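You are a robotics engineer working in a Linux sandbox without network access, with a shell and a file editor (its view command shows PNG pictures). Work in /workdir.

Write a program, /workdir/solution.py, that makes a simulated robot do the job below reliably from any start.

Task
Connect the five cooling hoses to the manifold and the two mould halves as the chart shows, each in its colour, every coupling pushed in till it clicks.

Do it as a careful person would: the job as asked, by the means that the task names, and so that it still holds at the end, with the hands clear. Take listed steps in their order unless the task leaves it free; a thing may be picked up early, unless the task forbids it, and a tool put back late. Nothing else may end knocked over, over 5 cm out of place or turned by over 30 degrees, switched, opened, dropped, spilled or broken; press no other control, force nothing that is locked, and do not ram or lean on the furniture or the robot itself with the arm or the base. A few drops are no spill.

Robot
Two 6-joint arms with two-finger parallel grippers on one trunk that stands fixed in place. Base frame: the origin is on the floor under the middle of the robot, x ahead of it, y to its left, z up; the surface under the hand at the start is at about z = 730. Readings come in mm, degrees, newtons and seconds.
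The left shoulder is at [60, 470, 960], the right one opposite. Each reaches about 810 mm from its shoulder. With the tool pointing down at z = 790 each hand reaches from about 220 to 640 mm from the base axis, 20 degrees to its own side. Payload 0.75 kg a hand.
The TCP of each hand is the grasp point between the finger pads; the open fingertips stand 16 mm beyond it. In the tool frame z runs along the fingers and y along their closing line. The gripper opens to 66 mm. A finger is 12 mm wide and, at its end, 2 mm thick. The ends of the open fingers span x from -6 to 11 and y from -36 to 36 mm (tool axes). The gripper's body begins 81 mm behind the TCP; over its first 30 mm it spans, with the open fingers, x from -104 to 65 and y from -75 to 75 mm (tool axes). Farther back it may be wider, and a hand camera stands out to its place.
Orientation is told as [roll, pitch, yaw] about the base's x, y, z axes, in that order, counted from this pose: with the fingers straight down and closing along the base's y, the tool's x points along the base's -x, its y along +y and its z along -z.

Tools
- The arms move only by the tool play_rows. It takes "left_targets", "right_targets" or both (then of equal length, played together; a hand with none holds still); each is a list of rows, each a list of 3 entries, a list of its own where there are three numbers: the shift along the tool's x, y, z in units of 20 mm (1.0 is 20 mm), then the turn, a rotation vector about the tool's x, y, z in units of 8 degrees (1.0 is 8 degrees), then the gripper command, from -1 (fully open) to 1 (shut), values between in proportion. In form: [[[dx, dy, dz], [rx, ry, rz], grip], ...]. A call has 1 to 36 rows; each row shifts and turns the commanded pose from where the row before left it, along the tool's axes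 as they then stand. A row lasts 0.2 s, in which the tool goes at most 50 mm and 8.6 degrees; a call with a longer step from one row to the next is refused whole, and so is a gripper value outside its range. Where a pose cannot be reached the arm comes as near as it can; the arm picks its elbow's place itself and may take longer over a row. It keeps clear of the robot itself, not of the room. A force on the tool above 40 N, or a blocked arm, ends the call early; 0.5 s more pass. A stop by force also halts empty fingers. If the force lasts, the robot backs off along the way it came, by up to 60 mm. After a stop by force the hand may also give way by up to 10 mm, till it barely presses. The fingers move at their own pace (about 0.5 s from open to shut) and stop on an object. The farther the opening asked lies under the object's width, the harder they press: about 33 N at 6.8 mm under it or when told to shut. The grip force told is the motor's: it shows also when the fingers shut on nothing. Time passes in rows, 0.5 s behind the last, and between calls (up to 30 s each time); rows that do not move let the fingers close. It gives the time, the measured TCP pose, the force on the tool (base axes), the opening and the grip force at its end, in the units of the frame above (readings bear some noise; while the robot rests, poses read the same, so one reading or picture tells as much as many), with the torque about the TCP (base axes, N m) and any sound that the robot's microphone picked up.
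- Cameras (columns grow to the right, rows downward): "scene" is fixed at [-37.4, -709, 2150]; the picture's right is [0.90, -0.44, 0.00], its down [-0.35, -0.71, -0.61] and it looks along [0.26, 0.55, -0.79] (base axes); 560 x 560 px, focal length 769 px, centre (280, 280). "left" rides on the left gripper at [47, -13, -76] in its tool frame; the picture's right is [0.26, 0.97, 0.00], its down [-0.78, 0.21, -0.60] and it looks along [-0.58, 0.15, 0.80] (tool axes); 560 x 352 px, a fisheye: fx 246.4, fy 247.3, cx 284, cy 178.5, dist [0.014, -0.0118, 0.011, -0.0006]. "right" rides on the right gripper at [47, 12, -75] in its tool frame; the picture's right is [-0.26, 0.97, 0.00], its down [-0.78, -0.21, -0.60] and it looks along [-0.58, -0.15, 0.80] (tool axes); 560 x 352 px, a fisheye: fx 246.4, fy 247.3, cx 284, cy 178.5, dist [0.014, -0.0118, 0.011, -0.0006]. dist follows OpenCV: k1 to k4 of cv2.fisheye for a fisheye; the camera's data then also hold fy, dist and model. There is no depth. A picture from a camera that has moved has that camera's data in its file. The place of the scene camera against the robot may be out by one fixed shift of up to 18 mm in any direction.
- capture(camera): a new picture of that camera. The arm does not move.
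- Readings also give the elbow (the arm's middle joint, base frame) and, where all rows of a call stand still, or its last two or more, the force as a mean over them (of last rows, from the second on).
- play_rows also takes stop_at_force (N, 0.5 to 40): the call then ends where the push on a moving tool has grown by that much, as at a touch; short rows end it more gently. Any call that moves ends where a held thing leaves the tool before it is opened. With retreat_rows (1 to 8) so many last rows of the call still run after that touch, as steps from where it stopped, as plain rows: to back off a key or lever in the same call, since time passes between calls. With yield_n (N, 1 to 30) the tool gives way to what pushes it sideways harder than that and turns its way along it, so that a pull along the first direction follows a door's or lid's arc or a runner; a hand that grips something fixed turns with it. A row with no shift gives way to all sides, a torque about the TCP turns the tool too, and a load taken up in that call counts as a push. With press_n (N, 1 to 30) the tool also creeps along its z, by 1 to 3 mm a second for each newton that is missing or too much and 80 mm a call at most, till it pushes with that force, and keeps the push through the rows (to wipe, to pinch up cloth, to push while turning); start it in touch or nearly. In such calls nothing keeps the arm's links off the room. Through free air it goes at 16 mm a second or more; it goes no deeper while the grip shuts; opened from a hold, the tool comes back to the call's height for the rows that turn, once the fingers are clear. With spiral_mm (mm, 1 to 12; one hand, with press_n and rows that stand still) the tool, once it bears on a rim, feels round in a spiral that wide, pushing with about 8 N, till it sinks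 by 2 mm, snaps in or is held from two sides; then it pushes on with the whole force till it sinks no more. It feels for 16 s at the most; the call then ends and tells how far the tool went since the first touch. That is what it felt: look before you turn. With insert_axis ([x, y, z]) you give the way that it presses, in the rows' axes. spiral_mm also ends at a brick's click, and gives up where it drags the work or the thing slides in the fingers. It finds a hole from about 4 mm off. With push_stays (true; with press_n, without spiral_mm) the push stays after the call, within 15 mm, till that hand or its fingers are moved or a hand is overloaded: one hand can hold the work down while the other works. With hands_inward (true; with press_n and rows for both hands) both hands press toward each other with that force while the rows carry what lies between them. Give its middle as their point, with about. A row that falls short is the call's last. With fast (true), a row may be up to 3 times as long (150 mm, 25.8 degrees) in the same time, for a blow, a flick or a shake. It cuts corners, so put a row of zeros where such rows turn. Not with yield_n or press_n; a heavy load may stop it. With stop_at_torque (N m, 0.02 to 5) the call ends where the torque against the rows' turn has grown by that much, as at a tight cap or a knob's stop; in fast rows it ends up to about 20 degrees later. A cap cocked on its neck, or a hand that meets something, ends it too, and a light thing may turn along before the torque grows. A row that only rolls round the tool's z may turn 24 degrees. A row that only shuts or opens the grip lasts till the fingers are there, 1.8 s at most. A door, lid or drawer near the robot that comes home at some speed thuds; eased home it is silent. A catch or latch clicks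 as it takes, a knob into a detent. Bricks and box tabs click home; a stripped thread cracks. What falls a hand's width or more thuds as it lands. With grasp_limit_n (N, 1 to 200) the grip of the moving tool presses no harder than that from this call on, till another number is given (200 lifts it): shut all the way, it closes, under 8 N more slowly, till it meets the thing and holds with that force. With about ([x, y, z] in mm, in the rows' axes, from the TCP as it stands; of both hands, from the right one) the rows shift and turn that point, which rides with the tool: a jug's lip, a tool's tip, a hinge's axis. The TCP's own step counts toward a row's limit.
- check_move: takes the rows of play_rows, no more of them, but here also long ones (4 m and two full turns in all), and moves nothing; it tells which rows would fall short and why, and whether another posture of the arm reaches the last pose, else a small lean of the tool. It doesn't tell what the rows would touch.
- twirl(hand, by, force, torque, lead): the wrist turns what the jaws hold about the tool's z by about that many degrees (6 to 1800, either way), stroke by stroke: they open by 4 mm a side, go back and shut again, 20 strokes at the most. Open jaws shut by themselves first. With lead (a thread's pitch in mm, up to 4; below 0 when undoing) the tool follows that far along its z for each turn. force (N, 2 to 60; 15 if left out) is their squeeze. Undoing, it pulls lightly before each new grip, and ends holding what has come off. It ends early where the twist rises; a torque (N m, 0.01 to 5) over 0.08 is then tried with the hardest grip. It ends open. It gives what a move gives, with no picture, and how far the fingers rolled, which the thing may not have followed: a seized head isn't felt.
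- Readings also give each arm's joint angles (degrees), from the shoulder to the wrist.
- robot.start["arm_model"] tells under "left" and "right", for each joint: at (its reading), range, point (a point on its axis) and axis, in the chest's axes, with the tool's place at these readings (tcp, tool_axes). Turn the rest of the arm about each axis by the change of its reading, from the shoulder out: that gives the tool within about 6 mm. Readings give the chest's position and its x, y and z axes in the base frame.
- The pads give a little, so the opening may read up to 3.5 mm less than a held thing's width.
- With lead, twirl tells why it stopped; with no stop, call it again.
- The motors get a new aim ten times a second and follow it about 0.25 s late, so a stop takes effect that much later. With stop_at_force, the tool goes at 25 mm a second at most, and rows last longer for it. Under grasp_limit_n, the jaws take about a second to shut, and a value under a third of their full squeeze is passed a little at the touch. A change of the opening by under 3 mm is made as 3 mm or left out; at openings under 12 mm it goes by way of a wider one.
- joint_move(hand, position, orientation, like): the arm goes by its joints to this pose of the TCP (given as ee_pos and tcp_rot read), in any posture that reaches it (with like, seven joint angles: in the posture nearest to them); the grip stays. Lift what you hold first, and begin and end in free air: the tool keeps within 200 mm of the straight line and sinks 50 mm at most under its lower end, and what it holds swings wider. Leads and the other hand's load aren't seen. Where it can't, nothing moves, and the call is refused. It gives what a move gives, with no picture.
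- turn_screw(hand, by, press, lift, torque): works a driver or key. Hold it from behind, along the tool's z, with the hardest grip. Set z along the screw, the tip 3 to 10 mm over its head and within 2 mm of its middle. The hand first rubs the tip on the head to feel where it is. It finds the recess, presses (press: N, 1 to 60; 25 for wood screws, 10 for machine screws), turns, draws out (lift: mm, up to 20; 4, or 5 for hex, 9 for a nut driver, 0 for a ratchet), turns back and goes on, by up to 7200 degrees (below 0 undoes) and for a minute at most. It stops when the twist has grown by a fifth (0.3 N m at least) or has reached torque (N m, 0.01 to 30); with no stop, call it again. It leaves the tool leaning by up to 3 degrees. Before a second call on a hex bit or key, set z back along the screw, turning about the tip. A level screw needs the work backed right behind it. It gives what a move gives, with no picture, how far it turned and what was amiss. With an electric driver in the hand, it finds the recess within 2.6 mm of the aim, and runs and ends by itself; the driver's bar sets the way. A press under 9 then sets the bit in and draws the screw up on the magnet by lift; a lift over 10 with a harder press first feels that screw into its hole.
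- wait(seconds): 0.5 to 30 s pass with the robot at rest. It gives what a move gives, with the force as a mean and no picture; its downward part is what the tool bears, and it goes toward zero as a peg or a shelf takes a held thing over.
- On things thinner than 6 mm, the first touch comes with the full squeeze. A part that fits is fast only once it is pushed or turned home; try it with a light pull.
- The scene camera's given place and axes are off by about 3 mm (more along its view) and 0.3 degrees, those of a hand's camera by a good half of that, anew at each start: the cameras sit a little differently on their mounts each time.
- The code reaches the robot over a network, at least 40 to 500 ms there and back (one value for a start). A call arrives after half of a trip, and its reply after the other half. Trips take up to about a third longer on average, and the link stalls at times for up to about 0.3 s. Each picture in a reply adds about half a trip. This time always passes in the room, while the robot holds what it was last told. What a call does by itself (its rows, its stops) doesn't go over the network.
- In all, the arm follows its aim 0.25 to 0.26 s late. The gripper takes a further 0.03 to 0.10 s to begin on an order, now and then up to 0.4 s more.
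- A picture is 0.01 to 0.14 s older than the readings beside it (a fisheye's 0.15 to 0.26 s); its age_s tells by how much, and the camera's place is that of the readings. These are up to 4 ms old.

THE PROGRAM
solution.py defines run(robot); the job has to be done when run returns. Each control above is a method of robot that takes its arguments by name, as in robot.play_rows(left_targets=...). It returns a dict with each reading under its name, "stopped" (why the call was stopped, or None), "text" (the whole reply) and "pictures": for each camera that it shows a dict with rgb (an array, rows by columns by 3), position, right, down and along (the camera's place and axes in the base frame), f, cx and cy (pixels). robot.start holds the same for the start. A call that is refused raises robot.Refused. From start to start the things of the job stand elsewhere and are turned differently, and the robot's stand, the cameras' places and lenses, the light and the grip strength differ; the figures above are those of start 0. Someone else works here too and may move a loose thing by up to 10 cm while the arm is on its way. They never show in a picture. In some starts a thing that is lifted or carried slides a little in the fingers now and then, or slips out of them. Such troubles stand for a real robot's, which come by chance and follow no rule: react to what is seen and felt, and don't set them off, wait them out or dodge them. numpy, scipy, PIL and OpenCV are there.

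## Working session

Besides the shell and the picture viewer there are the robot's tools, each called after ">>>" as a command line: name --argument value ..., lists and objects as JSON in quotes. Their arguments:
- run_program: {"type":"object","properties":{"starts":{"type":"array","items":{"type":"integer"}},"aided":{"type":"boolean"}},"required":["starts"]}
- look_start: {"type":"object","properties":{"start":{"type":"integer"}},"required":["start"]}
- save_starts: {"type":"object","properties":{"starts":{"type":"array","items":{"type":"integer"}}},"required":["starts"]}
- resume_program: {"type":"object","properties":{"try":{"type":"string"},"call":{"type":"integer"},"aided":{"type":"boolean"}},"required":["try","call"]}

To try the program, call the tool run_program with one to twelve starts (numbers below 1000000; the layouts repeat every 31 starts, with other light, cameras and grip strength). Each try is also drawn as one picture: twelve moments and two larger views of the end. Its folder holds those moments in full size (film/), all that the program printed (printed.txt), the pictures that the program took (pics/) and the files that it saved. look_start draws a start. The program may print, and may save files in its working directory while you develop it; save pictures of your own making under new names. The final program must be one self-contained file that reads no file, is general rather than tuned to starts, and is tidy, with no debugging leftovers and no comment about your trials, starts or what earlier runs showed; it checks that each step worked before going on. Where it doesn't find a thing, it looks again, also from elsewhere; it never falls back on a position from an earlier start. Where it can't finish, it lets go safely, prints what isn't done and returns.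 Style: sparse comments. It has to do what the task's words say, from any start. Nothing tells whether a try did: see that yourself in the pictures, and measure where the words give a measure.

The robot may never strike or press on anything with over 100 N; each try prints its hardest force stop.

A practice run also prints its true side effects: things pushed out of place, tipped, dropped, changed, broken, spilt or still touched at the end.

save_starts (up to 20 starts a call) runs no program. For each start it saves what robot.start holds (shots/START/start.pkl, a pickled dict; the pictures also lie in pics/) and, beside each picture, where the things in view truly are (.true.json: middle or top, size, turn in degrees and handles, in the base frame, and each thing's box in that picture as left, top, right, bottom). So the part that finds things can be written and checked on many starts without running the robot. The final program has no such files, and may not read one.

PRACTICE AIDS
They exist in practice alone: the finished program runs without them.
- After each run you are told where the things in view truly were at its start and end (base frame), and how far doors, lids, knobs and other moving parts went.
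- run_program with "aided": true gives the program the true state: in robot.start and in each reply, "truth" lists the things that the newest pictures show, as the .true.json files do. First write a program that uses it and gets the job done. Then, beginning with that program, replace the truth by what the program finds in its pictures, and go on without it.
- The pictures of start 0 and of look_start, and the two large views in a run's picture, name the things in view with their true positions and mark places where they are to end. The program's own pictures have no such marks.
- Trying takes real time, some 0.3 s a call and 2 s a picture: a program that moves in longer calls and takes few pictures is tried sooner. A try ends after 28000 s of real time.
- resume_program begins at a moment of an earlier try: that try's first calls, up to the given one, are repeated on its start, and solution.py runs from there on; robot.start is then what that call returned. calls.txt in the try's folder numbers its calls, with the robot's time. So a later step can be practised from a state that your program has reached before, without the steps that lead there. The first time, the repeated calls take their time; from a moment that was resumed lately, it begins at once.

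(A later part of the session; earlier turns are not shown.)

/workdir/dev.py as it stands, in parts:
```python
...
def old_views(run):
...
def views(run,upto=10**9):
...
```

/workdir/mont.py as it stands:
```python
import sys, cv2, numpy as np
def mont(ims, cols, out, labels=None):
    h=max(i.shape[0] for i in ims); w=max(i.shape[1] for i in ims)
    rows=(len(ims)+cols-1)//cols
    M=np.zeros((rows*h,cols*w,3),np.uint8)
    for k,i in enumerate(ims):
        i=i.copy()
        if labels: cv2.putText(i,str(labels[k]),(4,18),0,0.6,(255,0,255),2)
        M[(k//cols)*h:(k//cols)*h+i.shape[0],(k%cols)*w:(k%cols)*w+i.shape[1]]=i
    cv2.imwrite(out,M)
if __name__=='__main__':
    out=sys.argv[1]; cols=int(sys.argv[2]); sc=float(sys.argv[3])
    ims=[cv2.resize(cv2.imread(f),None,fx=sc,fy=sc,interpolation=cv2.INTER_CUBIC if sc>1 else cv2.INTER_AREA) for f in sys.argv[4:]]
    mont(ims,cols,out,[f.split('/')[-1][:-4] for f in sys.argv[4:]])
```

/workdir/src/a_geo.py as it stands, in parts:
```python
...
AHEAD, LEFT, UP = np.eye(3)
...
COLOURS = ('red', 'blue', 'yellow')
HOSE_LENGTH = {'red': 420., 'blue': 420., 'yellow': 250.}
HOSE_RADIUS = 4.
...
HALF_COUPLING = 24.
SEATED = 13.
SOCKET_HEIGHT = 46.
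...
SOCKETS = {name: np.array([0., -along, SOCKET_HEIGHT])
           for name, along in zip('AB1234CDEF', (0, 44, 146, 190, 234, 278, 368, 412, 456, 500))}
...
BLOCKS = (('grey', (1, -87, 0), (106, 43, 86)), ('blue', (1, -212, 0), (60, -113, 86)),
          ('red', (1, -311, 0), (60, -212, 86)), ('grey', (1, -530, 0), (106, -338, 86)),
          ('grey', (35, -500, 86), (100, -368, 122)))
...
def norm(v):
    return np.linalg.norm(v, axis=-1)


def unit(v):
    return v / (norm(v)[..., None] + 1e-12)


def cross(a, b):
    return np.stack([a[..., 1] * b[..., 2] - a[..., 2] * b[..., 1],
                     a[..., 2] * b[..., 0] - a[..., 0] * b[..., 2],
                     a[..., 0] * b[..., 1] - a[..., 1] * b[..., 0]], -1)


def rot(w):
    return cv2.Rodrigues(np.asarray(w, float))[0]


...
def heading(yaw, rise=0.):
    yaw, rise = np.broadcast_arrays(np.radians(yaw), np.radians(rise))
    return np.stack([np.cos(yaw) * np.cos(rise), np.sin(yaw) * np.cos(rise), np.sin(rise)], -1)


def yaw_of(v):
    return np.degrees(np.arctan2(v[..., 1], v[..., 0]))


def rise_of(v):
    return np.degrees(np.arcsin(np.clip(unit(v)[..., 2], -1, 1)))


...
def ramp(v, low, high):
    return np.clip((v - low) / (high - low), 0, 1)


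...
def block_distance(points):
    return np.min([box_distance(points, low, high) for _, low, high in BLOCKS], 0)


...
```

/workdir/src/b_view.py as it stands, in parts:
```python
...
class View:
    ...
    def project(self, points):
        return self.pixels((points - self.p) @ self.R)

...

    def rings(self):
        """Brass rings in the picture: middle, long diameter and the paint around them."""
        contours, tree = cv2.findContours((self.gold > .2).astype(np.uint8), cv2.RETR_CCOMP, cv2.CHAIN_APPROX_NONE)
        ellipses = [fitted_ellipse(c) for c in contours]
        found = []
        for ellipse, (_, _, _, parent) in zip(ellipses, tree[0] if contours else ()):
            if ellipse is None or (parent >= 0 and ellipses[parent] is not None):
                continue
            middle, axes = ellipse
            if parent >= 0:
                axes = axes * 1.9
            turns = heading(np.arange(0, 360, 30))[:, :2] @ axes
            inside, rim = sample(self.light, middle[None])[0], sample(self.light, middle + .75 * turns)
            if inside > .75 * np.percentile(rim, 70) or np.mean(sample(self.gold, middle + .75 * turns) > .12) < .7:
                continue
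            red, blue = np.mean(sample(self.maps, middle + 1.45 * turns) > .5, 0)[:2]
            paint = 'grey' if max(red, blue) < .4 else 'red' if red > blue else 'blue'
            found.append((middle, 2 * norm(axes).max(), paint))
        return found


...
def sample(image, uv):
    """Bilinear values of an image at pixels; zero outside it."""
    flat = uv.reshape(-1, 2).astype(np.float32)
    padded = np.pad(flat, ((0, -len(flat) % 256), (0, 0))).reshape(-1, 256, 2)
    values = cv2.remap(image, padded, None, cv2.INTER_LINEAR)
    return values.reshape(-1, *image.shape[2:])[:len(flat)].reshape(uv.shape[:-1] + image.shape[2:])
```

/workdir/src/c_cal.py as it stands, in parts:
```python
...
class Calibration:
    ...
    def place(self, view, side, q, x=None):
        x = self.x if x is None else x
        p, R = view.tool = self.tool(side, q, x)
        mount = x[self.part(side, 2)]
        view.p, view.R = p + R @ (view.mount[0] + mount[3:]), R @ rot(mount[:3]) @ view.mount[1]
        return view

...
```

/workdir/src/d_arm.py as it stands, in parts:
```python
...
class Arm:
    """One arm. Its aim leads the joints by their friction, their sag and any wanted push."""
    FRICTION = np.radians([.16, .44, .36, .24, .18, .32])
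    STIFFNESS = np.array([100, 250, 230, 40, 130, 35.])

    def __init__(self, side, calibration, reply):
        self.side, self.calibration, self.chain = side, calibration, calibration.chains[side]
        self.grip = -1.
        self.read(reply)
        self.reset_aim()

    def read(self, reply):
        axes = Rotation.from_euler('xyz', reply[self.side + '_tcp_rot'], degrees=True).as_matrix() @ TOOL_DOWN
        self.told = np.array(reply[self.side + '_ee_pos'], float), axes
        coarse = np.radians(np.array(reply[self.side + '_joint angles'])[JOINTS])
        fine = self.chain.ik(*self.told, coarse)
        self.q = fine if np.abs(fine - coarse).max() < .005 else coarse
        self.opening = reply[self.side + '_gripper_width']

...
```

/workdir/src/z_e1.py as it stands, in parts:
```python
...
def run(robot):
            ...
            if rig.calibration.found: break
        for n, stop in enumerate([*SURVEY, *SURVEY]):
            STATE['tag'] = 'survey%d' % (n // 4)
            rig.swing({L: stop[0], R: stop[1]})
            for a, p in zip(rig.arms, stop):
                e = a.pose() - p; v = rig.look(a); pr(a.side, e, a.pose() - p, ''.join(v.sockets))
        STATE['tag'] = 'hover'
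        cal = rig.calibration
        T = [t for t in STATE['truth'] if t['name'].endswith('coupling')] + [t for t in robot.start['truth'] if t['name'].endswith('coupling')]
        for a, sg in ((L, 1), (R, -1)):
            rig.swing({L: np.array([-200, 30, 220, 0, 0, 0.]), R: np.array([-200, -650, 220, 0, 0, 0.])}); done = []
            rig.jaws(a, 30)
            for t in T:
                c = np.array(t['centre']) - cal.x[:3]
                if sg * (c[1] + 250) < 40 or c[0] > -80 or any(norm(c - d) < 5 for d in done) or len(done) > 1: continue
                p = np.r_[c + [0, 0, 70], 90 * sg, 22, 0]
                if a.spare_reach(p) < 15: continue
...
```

View /workdir/v/a.png

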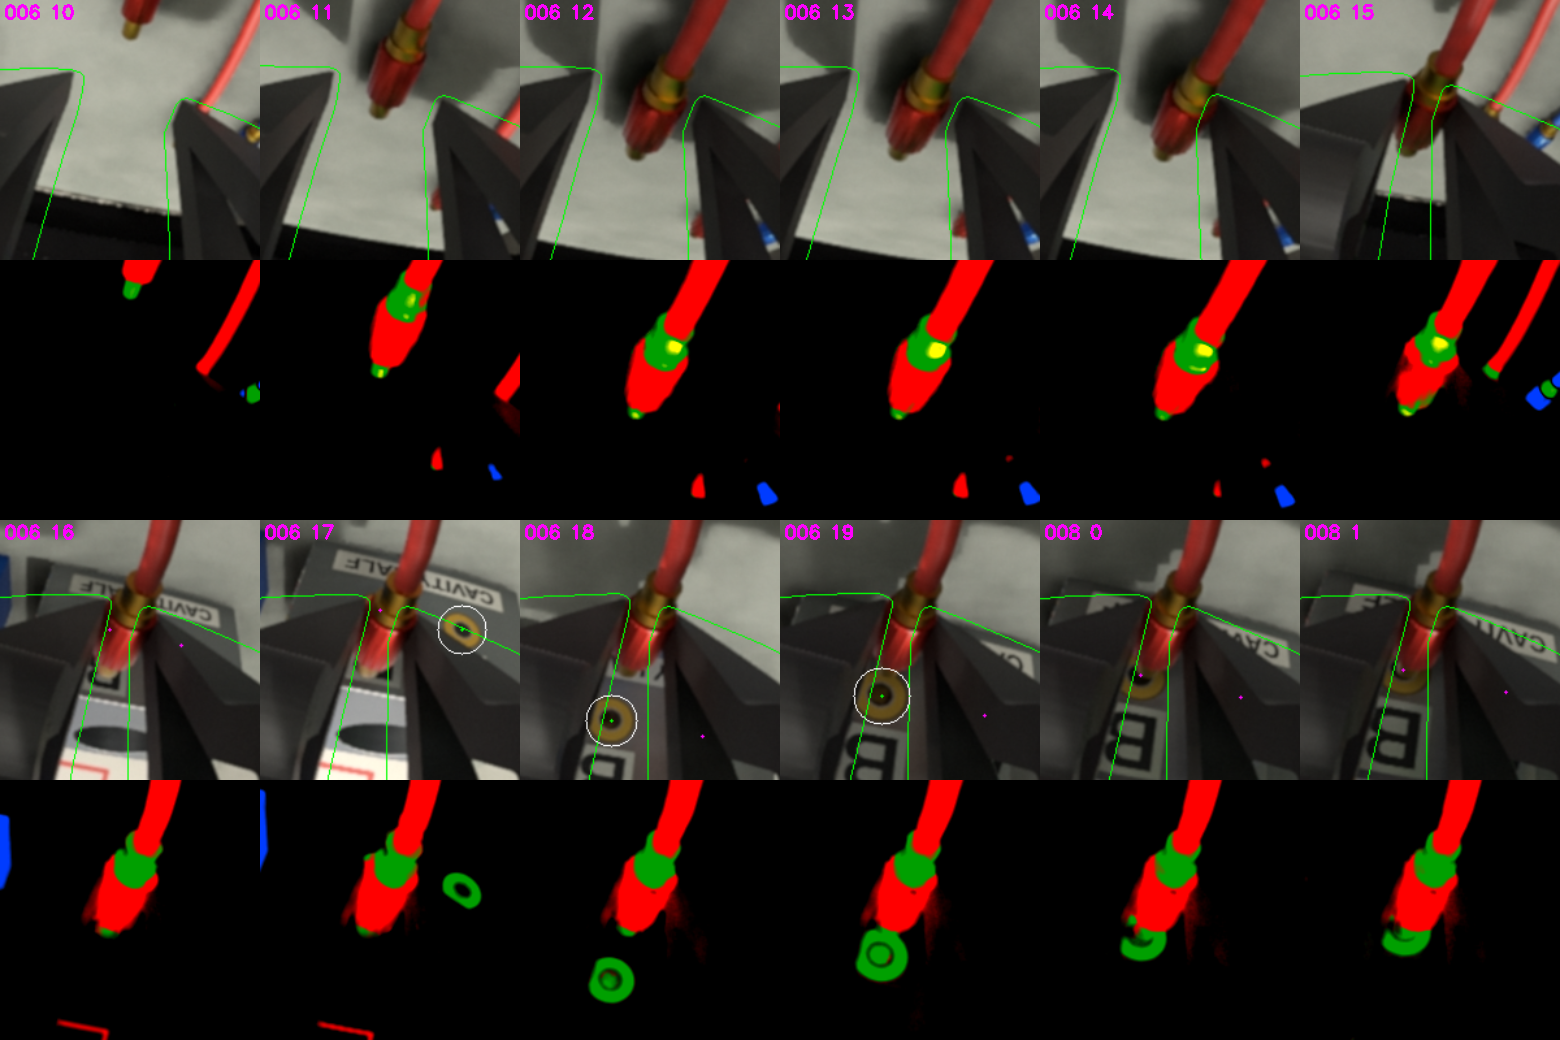

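```bash
cd /workdir && python3 - <<'E'
s=open('src/d_arm.py').read()
s=s.replace("[.16, .44, .36, .24, .18, .32]","[.22, .52, .28, .06, .04, .08]")
open('src/d_arm.py','w').write(s)
s=open('src/b_view.py').read()
s=s.replace('''    def rings(self):''','''    def mind_blocks(self):
        """Notes how far off the blocks are at each pixel, and how well each colour can be told there."""
        steps = 1 / (self.rays(self.grid[::2, ::2]) + 1e-9)
        depth, painted = np.full(steps.shape[:2], 2000.), np.zeros(steps.shape[:2] + (4,))
        for paint, low, high in BLOCKS:
            a, b = (low - self.p) * steps, (high - self.p) * steps
            near, far = np.minimum(a, b).max(-1), np.maximum(a, b).min(-1)
            hit = (0 < near) & (near < np.minimum(far, depth))
            depth[hit], painted[hit] = near[hit], [paint == 'red', paint == 'blue', 0, 0]
        size = self.light.shape[::-1]
        self.depth = cv2.resize(cv2.erode(depth, np.ones((3, 3))).astype(np.float32), size)
        painted = cv2.resize(cv2.dilate(painted, np.ones((7, 7))).astype(np.float32), size)
        others = (self.maps * (1 - painted))[..., :3]
        others = np.dstack([others.sum(2, keepdims=True) - others, 0 * self.light]).clip(0, 1)
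        self.known = self.free[..., None] * (1 - painted) * (1 - .8 * others)
        return self

    def rings(self):''')
open('src/b_view.py','w').write(s)
E
cat > src/e_see.py <<'E'
# ---------------------------------------------------------------- couplings

@dataclass(eq=False)
class Coupling:
    colour: str
    centre: np.ndarray
    axis: np.ndarray
    match: float = 1.
    socket: str = None

    def at(self, along):
        return self.centre + np.multiply.outer(along, self.axis)

    def is_near(self, other, distance, degrees):
        return norm(self.centre - other.centre) < distance and self.axis @ other.axis > np.cos(np.radians(degrees))


def seated_in(socket, colour):
    return Coupling(colour, SOCKETS[socket] - SEATED * AHEAD, AHEAD, socket=socket)


class CouplingFit:
    """Fits the outline of a coupling to the pixels around a guess, in one picture or several."""
    # From the tip back: the ends along the axis, the radius, and whether it is brass.
    PARTS = ((12, 24, 4, 1), (-12, 12, 8, 0), (-24, -12, 5.5, 1), (-60, -24, 4, 0))

    def __init__(self, views, guess, margin=10., blur=1., between_fingers=False):
        self.guess = guess
        own = COLOURS.index(guess.colour)
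        brass = [3] if guess.colour == 'yellow' else [2, 3]
        rows = [np.zeros((0, 10))]
        for view in views:
            distance = norm(guess.centre - view.p)
            pixel = distance / view.f[0]
            stride = max(1, int(blur / pixel))
            ends = view.project(guess.at([-32 - margin, 26 + margin]))
            low = np.maximum(ends.min(0) - (9 + margin) / pixel, 0).astype(int)
            high = np.maximum(ends.max(0) + (9 + margin) / pixel, 0).astype(int)
            window = np.s_[low[1]:high[1]:stride, low[0]:high[0]:stride]
            rays, maps = view.rays(view.grid[window].reshape(-1, 2)), view.maps[window].reshape(-1, 4)
            seen = np.c_[maps[:, own], maps[:, brass].sum(1)]
            weight = view.known[window][..., own].ravel()
            if between_fingers:
                weight = np.maximum(weight, ~view.free[window].ravel() * ramp(seen.sum(1), .7, 1))
            weight = weight * (view.depth[window].ravel() > distance - 12) * (stride * pixel) ** 2 * min(1, 260 / distance) ** 2
            s, t, _ = self._polar(view.p, rays, guess.centre, guess.axis)
            keep = (weight > 0) & (t < 9 + margin) & (s > -32 - margin) & (s < 30 + margin)
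            rows.append(np.c_[np.tile(view.p, (len(rays), 1)), rays, seen, weight, np.full(len(rays), pixel)][keep])
        rows = np.vstack(rows)
        self.origins, self.rays, self.seen = rows[:, :3], rows[:, 3:6], rows[:, 6:8]
        self.weight, self.blur = rows[:, 8], np.hypot(rows[:, 9], blur)
        self.mix = np.array([[1, .3], [1, -.3]]) if guess.colour == 'yellow' else np.eye(2)

    @staticmethod
    def _polar(origins, rays, centre, axis):
        """Where rays pass an axis: how far along it, how far off it, and the cosine between them."""
        offset, cosine = origins - centre, rays @ axis
        sine2 = np.maximum(1 - cosine ** 2, .02)
        along = (offset @ axis - cosine * (offset * rays).sum(-1)) / sine2
        return along, np.abs((offset * cross(rays, axis)).sum(-1)) / np.sqrt(sine2), cosine

    def _draw(self, centre, axis, blur):
        s, t, cosine = self._polar(self.origins, self.rays, centre, axis)
        sine = np.sqrt(np.maximum(1 - cosine ** 2, .02))
        covers = []
        for back, front, radius, _ in self.PARTS:
            inside = np.minimum(s - back, front - s) * sine + np.sqrt(np.maximum(radius ** 2 - t ** 2, 0)) * np.abs(cosine)
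            covers.append(ramp(radius - t, -blur, blur) * ramp(inside, -blur, blur))
        covers = np.array(covers)
        clear = 1 - covers + 1e-6
        before = np.where(cosine < 0, np.cumprod(clear, 0), np.cumprod(clear[::-1], 0)[::-1]) / clear
        return covers * before, s, t

    def _misses(self, centre, axis, blur):
        shown = self._draw(centre, axis, blur)[0]
        drawn = np.c_[shown[1] + shown[3], shown[0] + shown[2]]
        return ((drawn - self.seen) @ self.mix * np.sqrt(self.weight)[:, None]).ravel()

    def solve(self, spread, turn_spread, axes=np.eye(3)):
        """The best fit, held to the guess by spreads along the given axes and in yaw and rise."""
        guess = self.guess
        side = unit(cross(axes[:, 2], guess.axis))
        turns = np.radians([side, cross(guess.axis, side)])
        scale = np.r_[spread, turn_spread]

        def placed(x):
            return guess.centre + axes @ x[:3], unit(guess.axis + x[3:] @ turns)

        x = np.zeros(5)
        for widen in (4, 4, 3, 2, 1, 1, 0, 0, 0):
            blur = self.blur + widen
            misses = self._misses(*placed(x), blur)
            steps = np.array([.3, .3, .3, 1, 1])
            J = np.array([self._misses(*placed(x + step), blur) - misses for step in np.diag(steps)]).T / steps
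            prior = np.diag(2 / scale ** 2)
            x = x - np.clip(np.linalg.solve(J.T @ J + prior, J.T @ misses + prior @ x) * 1.2, -8 * steps - 2, 8 * steps + 2)
        centre, axis = placed(x)
        return replace(guess, centre=centre, axis=axis, match=self.match(centre, axis))

    def match(self, centre, axis):
        """From 0 to 1: how well the tip, the wide sleeve, the ferrule and the hose are all there."""
        (tip, sleeve, ferrule, hose), s, t = self._draw(centre, axis, self.blur)
        own, brass = self.seen.T
        beside = (1 - tip - sleeve) * ramp(s, 12, 16) * ramp(s, 34, 30) * ramp(t, 9, 7)

        def share(part, there, prior):
            part = part ** 2 * self.weight
            return (part @ there + 6 * prior) / (part.sum() + 6)

        self.shares = [share(tip, brass, .5), share(sleeve * (t > 4), own, .3), share(ferrule, brass, .3),
                  share(hose * (s > -36), own, .5), share(beside, 1 - own, .5)]
        return float(np.prod(self.shares) ** .2)


# ---------------------------------------------------------------- the hoses on the table

@dataclass(eq=False)
class Hose:
    ends: list
    line: np.ndarray

    @property
    def colour(self):
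        return self.ends[0].colour

    def loose_ends(self):
        return [end for end in self.ends if not end.socket]


class Survey:
    """Several pictures fused into a grid that tells how likely each colour is at each place."""
    LOW, STEP, SHAPE = np.array([-312, -730, 4]), np.array([3, 3, 4]), (130, 315, 27)
    STRIDE = 10.

    def __init__(self, views):
        self.views = views
        points = (np.indices(self.SHAPE).reshape(3, -1).T * self.STEP + self.LOW).astype(np.float32)
        total, weight = np.zeros((2, len(points), 4), np.float32)
        for view in views:
            local = (points - view.p.astype(np.float32)) @ view.R.astype(np.float32)
            pixels, distance = view.pixels(local), norm(local)
            sight = (sample(view.depth, pixels) > distance - 4) * np.minimum(1, 260 / distance) ** 2
            total += sample(view.maps * view.known, pixels) * sight[:, None]
            weight += sample(view.known, pixels) * sight[:, None]
        self.grid = ((total + .08 * .3) / (weight + .08)).T.reshape(4, *self.SHAPE)
        self.grid[:, block_distance(points).reshape(self.SHAPE) < 0] = 0

    def at(self, channel, points):
        index = (points - self.LOW) / self.STEP
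        index[..., 2] = index[..., 2].clip(0, self.SHAPE[2] - 1)
        return ndi.map_coordinates(self.grid[channel], np.moveaxis(index, -1, 0), order=1, cval=.3)

    def couplings(self, colour):
        """Loose couplings of a colour, the best match first."""
        own = COLOURS.index(colour)
        places = np.argwhere(self.grid[own, ..., 1::2] > .55) * self.STEP * [1, 1, 2] + self.LOW + 4 * UP
        axes = heading(np.arange(0, 180, 15))
        sides = cross(UP, axes)

        def there(channel, s, t):
            return self.at(channel, places[:, None] + s * axes + t * sides)

        wide = np.minimum(there(own, 6, 5) + there(own, -6, 5), there(own, 6, -5) + there(own, -6, -5)) / 2
        scores = wide * np.sqrt((there(3, 17, 0) + .05) * (there(3, -17, 0) + .05))
        best, axes = scores.max(1) * (1 - places[:, 2] / 250), axes[scores.argmax(1)]
        best[(places[:, 0] > -26) & (np.abs(places[:, 2] - SOCKET_HEIGHT) < 26)] = 0
        found = []
        self.tried = []
        for _ in range(9 if len(places) else 0):
            n = best.argmax()
            if best[n] < .1:
                break
            fits = [CouplingFit(self.views, Coupling(colour, places[n], way * axes[n]), blur=1.5).solve([8, 8, 8], [20, 12])
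                    for way in (1, -1)]
            fit = max(fits, key=lambda fit: fit.match)
            self.tried.append((best[n], places[n], fit, min(f.match for f in fits)))
            best[norm((places - places[n]) * [1, 1, .5]) < 14] = 0
            found.append(fit)
        found.sort(key=lambda fit: -fit.match)
        return [fit for n, fit in enumerate(found)
                if fit.match > .5 and all(norm(fit.centre - better.centre) > 13 for better in found[:n])]

    def trace(self, start, others):
        """Follows a hose for its length from a coupling. Gives cost and line to each other coupling, and to None."""
        own, count = COLOURS.index(start.colour), round(HOSE_LENGTH[start.colour] / self.STRIDE)
        turns = np.array(list(product((0, -5, 5, -12, 12, -23, 23), (0, -8, 8, -20, 20))), float)
        bending = (turns ** 2).sum(1) / 350
        places = start.at(-HALF_COUPLING)[None]
        angles, costs = np.array([[yaw_of(-start.axis), rise_of(-start.axis)]]), np.zeros(1)
        lines = places[:, None]
        best = {}
        for step in range(1, count + 3):
            parent = np.repeat(np.arange(len(places)), len(turns))
            angles = (angles[:, None] + turns).reshape(-1, 2)
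            ahead = places[parent] + self.STRIDE * heading(*angles.T)
            ahead[:, 2] = np.maximum(ahead[:, 2], HOSE_RADIUS)
            moves = ahead - places[parent]
            angles[:, 1] = rise_of(moves)
            there = (self.at(own, ahead) + self.at(own, ahead - moves / 2)) / 2
            costs = (costs[:, None] + bending).ravel() - 1.5 * np.log(.03 + .97 * there) + np.minimum(ahead[:, 2], 40) / 300
            order = np.argsort(costs)[:6000]
            cells = np.round(np.c_[ahead[order] / [2.5, 2.5, 4], angles[order] / [10, 16]]).astype(np.int64)
            keep = order[np.sort(np.unique(cells @ (1000 ** np.arange(5)), return_index=True)[1])[:500]]
            places, angles, costs = ahead[keep], angles[keep], costs[keep]
            lines = np.concatenate([lines[parent[keep]], places[:, None]], 1)
            if step == count:
                best[None] = costs[0], lines[0]
            for other in others if step >= count - 2 else ():
                gap = other.at(-HALF_COUPLING) - places
                along = gap @ other.axis
                astray = norm(gap - along[:, None] * other.axis)
                excess = (step - count) * self.STRIDE + along
                total = (costs * count / step + (astray / 3) ** 2 + (along / 8) ** 2 + (excess / 7) ** 2
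                         + 15 * (1 - heading(*angles.T) @ other.axis))
                if total.min() < best.get(other, [np.inf])[0]:
                    best[other] = total.min(), lines[total.argmin()]
        return best
E
cat > t1.py <<'E'
exec(open('dev.py').read())
for r in ('011_start0','011_start7','011_start22'):
    cal,V=views(r)
    S=[v.mind_blocks() for v in V if v.tag=='survey1']
    t=time.time(); sv=Survey(S); print('fuse',time.time()-t)
    T={}
    for v in S:
        for x in v.truth:
            if x['name'].endswith('coupling'): T[tuple(x['centre'])]=x
    im=np.clip(np.moveaxis(sv.grid[...,0],0,-1)@np.array([[0,0,255],[255,60,0],[0,255,255],[0,160,0]],np.float32),0,255).astype(np.uint8)
    im=cv2.resize(im[::-1,::-1],None,fx=4,fy=4)
    px=lambda p: np.int32((np.array(sv.SHAPE[:2])-.5-(p[...,:2]-sv.LOW[:2])/3)*4)[...,::-1]
    for c in COLOURS:
        t=time.time(); C=sv.couplings(c); t1=time.time()-t
        for b,p,f,m2 in sv.tried:
            tr=[(np.array(k)-cal.x[:3])@rot(UP*cal.x[3]) for k,x in T.items() if x['name'].startswith(c)]
            e=min((f.centre-k for k in tr),key=norm)
            F=CouplingFit(S,f,blur=1.5); F.match(f.centre,f.axis)
            print(c,'%.2f'%b,p,f.centre,'%.0f %.0f'%(yaw_of(f.axis),rise_of(f.axis)),'m %.2f %.2f'%(f.match,m2),np.int32(np.array(F.shares)*100),e)
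        t=time.time()
        for a in C:
            B=sv.trace(a,[o for o in C if o is not a]); print('   ',[('-' if k is None else C.index(k),round(float(v[0]),1)) for k,v in B.items()])
            k=min(B,key=lambda k:B[k][0]+(8 if k is None else 0))
            cv2.polylines(im,[px(B[k][1])],False,(255,255,255),1)
            cv2.arrowedLine(im,tuple(px(a.at(-24))),tuple(px(a.at(24))),(255,0,255),1)
        print('times',t1,time.time()-t)
    cv2.imwrite('v/f%s.png'%r[9:],im)
mont([cv2.imread('v/f%d.png'%i) for i in (0,7,22)],1,'v/a.png')
E
python3 t1.py
```

```text
fuse 2.092378616333008
red 0.65 [ -81. -379.   16.] [ -80.7 -376.9   11.4] -86 4 m 0.87 0.36 [85 83 78 89 98] [2.1 1.6 2.8]
red 0.57 [-144. -331.   16.] [-144.2 -333.6   10.9] -98 0 m 0.86 0.33 [83 84 73 92 98] [3.2 1.3 2.3]
red 0.47 [-30. 122.   8.] [-32.1 116.    8.4] 65 -2 m 0.77 0.41 [61 75 67 88 94] [ 1.4 -0.1 -0.2]
red 0.19 [-36. 110.  16.] [-31.9 116.5   8.1] 65 -1 m 0.77 0.39 [60 74 67 89 94] [ 1.6  0.4 -0.5]
red 0.16 [-156. -337.   24.] [-144.2 -333.6   10.8] -97 0 m 0.87 0.33 [83 84 73 91 98] [3.2 1.4 2.3]
red 0.15 [  36. -100.    8.] [  30.9 -103.7    7. ] 49 3 m 0.31 0.27 [12 51 12 50 66] [-121.9  -16.2  -58.5]
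red 0.12 [  21. -100.   16.] [  25.  -102.2    7.9] 143 36 m 0.27 0.24 [ 3 52 24 49 90] [-127.7  -14.7  -57.6]
red 0.12 [-48.  71.  72.] [-48.6  68.4  70.6] 65 -15 m 0.54 0.21 [51 31 49 61 96] [-15.1 -47.7  62. ]
red 0.11 [-45.  89.   8.] [-46.8  82.    6.3] -111 -7 m 0.31 0.28 [ 1 32 78 88 59] [-13.3 -34.1  -2.3]
    [(1, 6565.1), (2, 9.8), (3, 241.6), ('-', 8.7)]
    [(0, 6385.9), (2, 4734.0), (3, 3409.3), ('-', 19.9)]
    [(0, 10.0), (1, 297.5), (3, 5814.4), ('-', 9.6)]
    [(0, 26935.3), (1, 29416.8), (2, 23005.8), ('-', 16.5)]
times 1.8643128871917725 1.974463701248169
blue 0.61 [-198. -484.   16.] [-198.5 -483.1   12.1] -91 0 m 0.80 0.31 [80 80 60 83 99] [3.2 0.4 3.5]
blue 0.61 [-192.  -16.    8.] [-192.9  -18.4   10.2] 88 -1 m 0.81 0.34 [72 83 66 88 98] [ 0.8 -2.9  1.7]
blue 0.58 [-222. -373.   16.] [-222.5 -372.6   11.6] -90 -0 m 0.76 0.29 [71 77 54 82 99] [3.2 0.7 3. ]
blue 0.52 [-216.   95.    8.] [-217.2   91.7   10.3] 89 -1 m 0.77 0.40 [68 74 60 88 97] [ 0.5 -2.9  1.8]
blue 0.33 [-201.  -25.   24.] [-199.2  -26.4   23.7] 81 -14 m 0.53 0.44 [33 68 31 66 91] [ -5.5 -10.8  15.1]
blue 0.29 [  63. -718.    8.] [  53.2 -700.6   23.9] 72 3 m 0.27 0.26 [ 9 90  4 86 59] [ 254.9 -217.1   15.4]
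blue 0.16 [-207.   86.   32.] [-211.5   85.7   24.6] 96 -15 m 0.52 0.32 [61 61 28 36 96] [ 6.2 -9.  16. ]
blue 0.16 [  66. -703.    8.] [  66.8 -697.5   19.2] 53 -3 m 0.33 0.18 [12 90  4 90 86] [ 268.6 -214.    10.7]
blue 0.16 [-210.  -37.   48.] [-204.3  -30.8   34.3] 89 2 m 0.48 0.37 [25 47 32 85 84] [-10.6 -15.2  25.8]
    [(1, 6.6), (2, 8828.9), (3, 420.7), (4, 6105.0), (5, 10097.9), ('-', 6.6)]
    [(0, 7.9), (2, 409.8), (3, 2678.2), (4, 15.6), (5, 418.8), ('-', 6.0)]
    [(0, 2747.6), (1, 403.1), (3, 6.9), (4, 2996.0), (5, 6187.4), ('-', 6.9)]
    [(0, 428.4), (1, 8877.4), (2, 6.4), (4, 494.3), (5, 21.0), ('-', 5.9)]
    [(0, 5248.5), (1, 12.0), (2, 8779.7), (3, 406.4), (5, 10091.0), ('-', 11.4)]
    [(0, 2642.5), (1, 421.5), (2, 5126.5), (3, 16.3), (4, 2910.7), ('-', 15.6)]
times 2.53151798248291 2.8519585132598877
yellow 0.30 [ -48. -301.    8.] [ -44.4 -316.2    9.8] -67 -4 m 0.34 0.27 [47  6 32 59 72] [-5.  17.7  1.2]
yellow 0.26 [ -42. -334.   16.] [ -37.1 -332.8   10.1] -67 0 m 0.61 0.28 [86 19 88 56 98] [2.3 1.1 1.5]
yellow 0.14 [-120. -142.    8.] [-127.7 -129.7   11.6] 113 -2 m 0.42 0.39 [45 10 49 58 79] [ 30.3 -68.8   3. ]
yellow 0.13 [-156.  -70.   16.] [-156.   -62.9   10.1] 115 -0 m 0.59 0.26 [87 21 86 43 98] [ 2.  -2.   1.6]
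yellow 0.13 [-138. -109.   16.] [-141.3  -97.1   11.4] 111 -0 m 0.44 0.40 [87 10 45 46 79] [ 16.7 -36.3   2.8]
yellow 0.12 [ -72. -250.   16.] [ -79.4 -236.    14.6] 115 1 m 0.47 0.38 [60 22 35 52 88] [-40.   97.9   6.1]
yellow 0.11 [-114. -166.   16.] [-109.8 -172.2   12.8] -64 1 m 0.39 0.36 [56 11 43 41 83] [  48.3 -111.4    4.3]
yellow 0.11 [ -63. -271.   16.] [ -68.5 -258.4   14.4] 113 5 m 0.41 0.38 [31 15 47 54 79] [-29.1  75.5   5.9]
yellow 0.11 [ -57. -289.   16.] [ -50.8 -300.5   11. ] -67 -5 m 0.46 0.28 [92 10 42 54 83] [-11.4  33.4   2.4]
    [(1, 24.1), ('-', 23.6)]
    [(0, 23.7), ('-', 23.1)]
times 2.6169004440307617 0.5716032981872559
fuse 2.0460028648376465
red 0.61 [-36. -13.   8.] [-34.8 -14.9  11. ] 90 3 m 0.81 0.34 [77 86 63 81 99] [ 4.4 -1.9  3.3]
red 0.56 [ -36. -481.    8.] [ -33.7 -481.     9.6] -86 -3 m 0.70 0.31 [63 69 52 73 98] [ 3.5 -0.   1.9]
red 0.51 [-132. -469.    8.] [-134.2 -468.1   12.6] -93 2 m 0.79 0.34 [83 78 58 78 99] [1.2 0.5 5. ]
red 0.48 [-117.   -1.    8.] [-117.4   -3.    11.2] 87 1 m 0.79 0.32 [78 81 63 77 99] [ 4.9 -1.4  3.6]
red 0.16 [ -42. -487.   32.] [ -34.7 -481.    10.6] -85 -2 m 0.70 0.31 [63 67 51 74 98] [ 2.6 -0.   3. ]
red 0.16 [-42. -13.  40.] [-37.9 -16.3  22.8] 85 -16 m 0.64 0.27 [76 71 44 48 98] [ 1.3 -3.3 15.2]
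red 0.11 [-123.  -10.   32.] [-116.6   -4.1   14.4] 112 -1 m 0.20 0.17 [21 62 19  0 99] [ 5.7 -2.6  6.8]
red 0.10 [-141. -469.   32.] [-137.1 -466.1   17.3] -72 -22 m 0.52 0.26 [60 74 26 32 96] [-1.8  2.5  9.7]
    [(1, 6446.6), (2, 753.7), (3, 10.5), ('-', 10.0)]
    [(0, 5885.1), (2, 13.8), (3, 828.3), ('-', 13.0)]
    [(0, 601.2), (1, 13.9), (3, 6070.3), ('-', 12.0)]
    [(0, 10.5), (1, 580.0), (2, 5583.5), ('-', 9.3)]
times 2.723501205444336 1.950364589691162
blue 0.49 [-180. -448.    8.] [-178.4 -447.8    9.1] -88 -2 m 0.67 0.28 [61 70 44 70 99] [5.1 1.1 1.5]
blue 0.43 [-186.   20.    8.] [-187.3   16.4   11.4] 90 -2 m 0.74 0.33 [67 77 51 83 98] [ 6.1 -2.7  3.8]
blue 0.38 [-219. -481.   16.] [-218.9 -482.     9.2] -88 -1 m 0.68 0.29 [66 71 46 65 99] [4.4 1.1 1.5]
blue 0.37 [-228.  -19.   16.] [-226.   -17.6   11.2] 90 -2 m 0.75 0.32 [73 75 52 81 99] [ 6.2 -2.4  3.6]
blue 0.28 [  63. -718.    8.] [  52.4 -700.6   23.5] 60 -3 m 0.26 0.26 [11 92  4 80 47] [ 235.9 -251.6   15.9]
blue 0.19 [-207.  -13.   48.] [-207.3  -12.5   52.7] 89 1 m 0.58 0.24 [40 48 40 76 99] [24.9  2.7 45.1]
blue 0.19 [-195.    8.   24.] [-187.1   16.4   11.2] 89 -2 m 0.74 0.33 [66 76 51 83 98] [ 6.3 -2.7  3.6]
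blue 0.16 [  66. -703.    8.] [  53.7 -690.3   25.9] 50 -2 m 0.32 0.24 [11 91  4 76 84] [ 237.2 -241.4   18.3]
blue 0.16 [  51. -724.   16.] [  45.5 -727.    25.2] -78 -3 m 0.23 0.21 [19 90  4 90  8] [ 229.  -278.1   17.6]
    [(1, 6400.4), (2, 12.3), (3, 161.0), (4, 5532.5), ('-', 11.7)]
    [(0, 4584.8), (2, 141.3), (3, 10.6), (4, 4631.0), ('-', 10.3)]
    [(0, 12.2), (1, 145.9), (3, 4545.0), (4, 102.2), ('-', 11.5)]
    [(0, 143.3), (1, 9.8), (2, 6388.5), (4, 113.2), ('-', 9.4)]
    [(0, 4973.8), (1, 5679.8), (2, 145.4), (3, 21.8), ('-', 18.9)]
times 2.2632358074188232 1.804227352142334
yellow 0.15 [-84. -79.   8.] [-83.9 -73.9  11.4] 89 4 m 0.50 0.32 [63 21 68 33 99] [ 5.  -1.6  3.7]
yellow 0.14 [ -93. -373.   16.] [ -93.2 -371.5   13.6] -92 3 m 0.51 0.26 [73 21 48 45 98] [ 0.7 -1.2  6. ]
    [('-', 23.2)]
times 0.4931025505065918 0.20905566215515137
fuse 2.1177902221679688
red 0.77 [ -99. -556.    8.] [ -99.7 -554.2    9.8] -92 1 m 0.89 0.39 [83 87 86 92 97] [1.7 1.8 1.4]
red 0.74 [-33. -94.   8.] [-32.9 -93.8   9.6] 82 1 m 0.89 0.35 [85 87 80 92 99] [-3.   1.1  1.2]
red 0.68 [-66.  26.   8.] [-67.   23.5   8.2] 79 -1 m 0.86 0.41 [83 82 77 91 95] [-2.5  0.8 -0.2]
red 0.59 [-135. -439.    8.] [-134.  -438.6    7.8] -98 -0 m 0.83 0.35 [87 81 68 85 96] [ 2.   2.  -0.6]
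red 0.33 [-39. -88.  32.] [-32.9 -93.9   9.5] 81 1 m 0.88 0.36 [85 87 79 92 99] [-3.   0.9  1.1]
red 0.17 [-69.  17.  32.] [-67.   23.4   8.2] 78 -1 m 0.87 0.37 [83 82 77 91 95] [-2.6  0.7 -0.2]
red 0.16 [ -81. -133.   48.] [ -82.  -131.    50.1] -73 -21 m 0.46 0.45 [43 22 43 58 75] [-52.2 -36.2  41.7]
red 0.14 [-108. -547.   24.] [ -99.7 -554.3    9.8] -93 2 m 0.89 0.39 [81 87 86 92 97] [1.7 1.7 1.4]
red 0.14 [ -90. -118.   24.] [ -88.2 -116.3   13.9] 62 -13 m 0.47 0.47 [74 51 17 50 66] [-58.3 -21.5   5.5]
    [(1, 9.1), (2, 634.3), (3, 2876.0), ('-', 8.2)]
    [(0, 9.3), (2, 9188.6), (3, 503.9), ('-', 7.7)]
    [(0, 495.4), (1, 2886.3), (3, 8.3), ('-', 6.4)]
    [(0, 8814.3), (1, 582.8), (2, 7.4), ('-', 5.5)]
times 3.4115946292877197 1.9273796081542969
blue 0.55 [-165. -574.    8.] [-163.4 -572.2    8.6] -90 1 m 0.83 0.34 [77 79 73 86 98] [2.2 0.  0.2]
blue 0.46 [-168. -106.   16.] [-166.5 -104.9   11.2] 90 2 m 0.72 0.58 [64 86 54 88 69] [-3.6 -0.7  2.8]
blue 0.45 [-225. -355.    8.] [-224.5 -354.5    9.2] -100 -0 m 0.77 0.30 [76 76 56 83 98] [0.5 1.9 0.8]
blue 0.41 [-144.  107.    8.] [-144.   103.5    8.9] 79 -1 m 0.76 0.38 [67 72 57 90 96] [-3.5 -0.   0.5]
blue 0.29 [  63. -718.    8.] [  51.8 -701.    23.3] 56 -6 m 0.28 0.28 [11 92  4 78 57] [ 217.4 -128.8   14.9]
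blue 0.22 [-180. -109.   32.] [-173.  -106.1   18.5] -91 14 m 0.48 0.47 [25 74 21 80 75] [-10.1  -1.9  10.1]
blue 0.16 [  66. -703.    8.] [  58.4 -694.4   23.3] 46 -3 m 0.33 0.20 [12 91  4 86 82] [ 224.  -122.2   14.9]
blue 0.16 [-159. -568.   32.] [-161.9 -569.8   14.8] -93 -13 m 0.62 0.27 [73 63 46 43 97] [3.7 2.4 6.4]
blue 0.16 [  48. -721.   16.] [  44.4 -722.8   23.8] -151 19 m 0.26 0.19 [ 6 89  7 82 37] [ 210.  -150.6   15.4]
    [(1, 1081.5), (2, 1505.8), (3, 8.3), ('-', 6.7)]
    [(0, 12698.1), (2, 5.8), (3, 1413.6), ('-', 5.6)]
    [(0, 1832.1), (1, 6.9), (3, 1302.1), ('-', 5.7)]
    [(0, 8.1), (1, 2070.4), (2, 13247.8), ('-', 6.3)]
times 2.775127410888672 2.200981855392456
yellow 0.21 [ -75. -121.    8.] [ -76.9 -120.4    9.9] 93 1 m 0.52 0.28 [80 13 81 44 98] [-1.7  0.8  1.5]
yellow 0.21 [ -69. -211.    8.] [ -67.1 -221.6   10. ] -79 3 m 0.37 0.34 [52  6 40 58 78] [   8.1 -100.3    1.5]
yellow 0.18 [ -45. -274.   16.] [ -49.  -265.9   11.8] 130 -2 m 0.41 0.40 [49 16 38 49 75] [-126.4   64.2    3.4]
yellow 0.16 [ -24. -298.   16.] [ -12.2 -302.8   13.3] -39 1 m 0.48 0.35 [79 13 47 58 95] [-89.5  27.3   4.8]
yellow 0.15 [ -33. -286.   16.] [ -23.7 -294.    13.4] -47 3 m 0.45 0.40 [60 13 37 63 93] [-101.    36.1    5. ]
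yellow 0.14 [ -72. -157.    8.] [ -74.1 -163.6    7.8] -87 -1 m 0.37 0.37 [33 12 70 32 77] [  1.  -42.3  -0.7]
yellow 0.13 [ -78. -190.   16.] [ -74.2 -181.2    8.8] 98 2 m 0.38 0.35 [55  8 42 53 75] [  0.9 -59.9   0.3]
yellow 0.12 [ -54. -259.   16.] [ -57.2 -248.8   10.5] 121 -3 m 0.43 0.38 [59 12 37 57 81] [  18.  -127.6    2. ]
yellow 0.11 [ -72. -226.   16.] [ -62.1 -232.6    9. ] -57 -13 m 0.41 0.37 [49 14 51 44 72] [  13.1 -111.4    0.6]
    [('-', 32.7)]
times 2.579615831375122 0.2886831760406494
```

View /workdir/v/a.png

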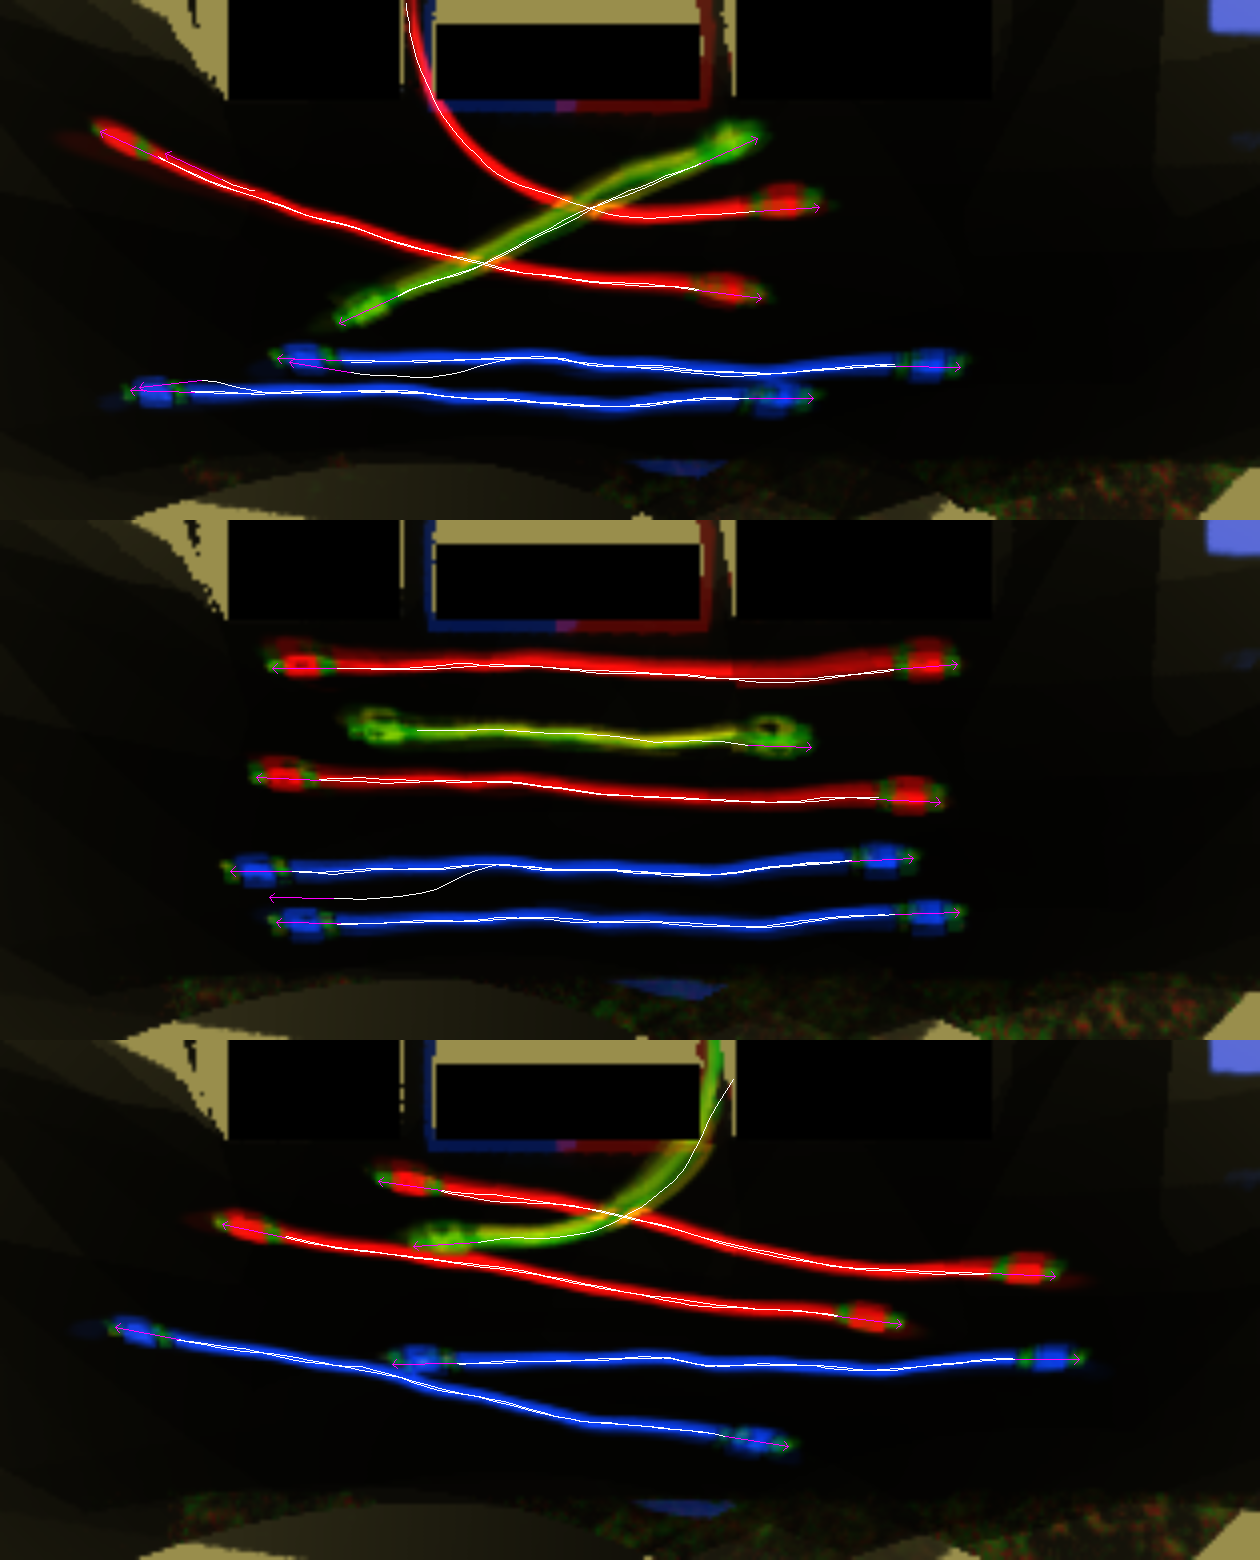

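```bash
cd /workdir && cat > t2.py <<'E'
exec(open('dev.py').read())
ims=[];lab=[]
def bal(v):
    image = cv2.GaussianBlur(v.rgb.astype(np.float32), (0, 0), .6)
    some = image[::3, ::3][v.free[::3, ::3]]
    grey = some[(some.max(1) < 245) & (some.min(1) > 50) & (some.min(1) > .72 * some.max(1))]
    return image/np.median(grey / grey.mean(1, keepdims=True), 0)
for r in ('011_start0','011_start7','011_start22','004_start3','004_start4'):
    cal,V=views(r) if r[:3]=='011' else old_views('runs/'+r)
    got=[]
    for v in V:
        for x in v.truth or []:
            if x['name']=='yellow hose coupling':
                c=(np.array(x['centre'])-cal.x[:3])@rot(UP*cal.x[3]); u=np.int32(v.project(c)); d=norm(c-v.p)
                if 35<u[0]<525 and 35<u[1]<310 and v.free[u[1],u[0]]: got.append((d,u,v))
    got.sort(key=lambda g:g[0])
    for d,u,v in [got[0],got[len(got)//3],got[len(got)*2//3]]:
        w=np.s_[u[1]-32:u[1]+32,u[0]-32:u[0]+32]; I=bal(v)[w]; R,G,B=cv2.split(I)
        hue=(G-B)/np.maximum(R-B,8); warm=(R-B)/(R+25)>.2
        H=cv2.applyColorMap(np.uint8(np.clip((hue-.4)/.6,0,1)*255),cv2.COLORMAP_JET)*warm[...,None]
        ims.append(cv2.resize(np.hstack([v.rgb[w][...,::-1],H]),None,fx=4,fy=4,interpolation=0)); lab.append('%s %d'%(r[9:],d))
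mont(ims,3,'v/a.png',lab)
E
python3 t2.py
```

```text
(no output)
```

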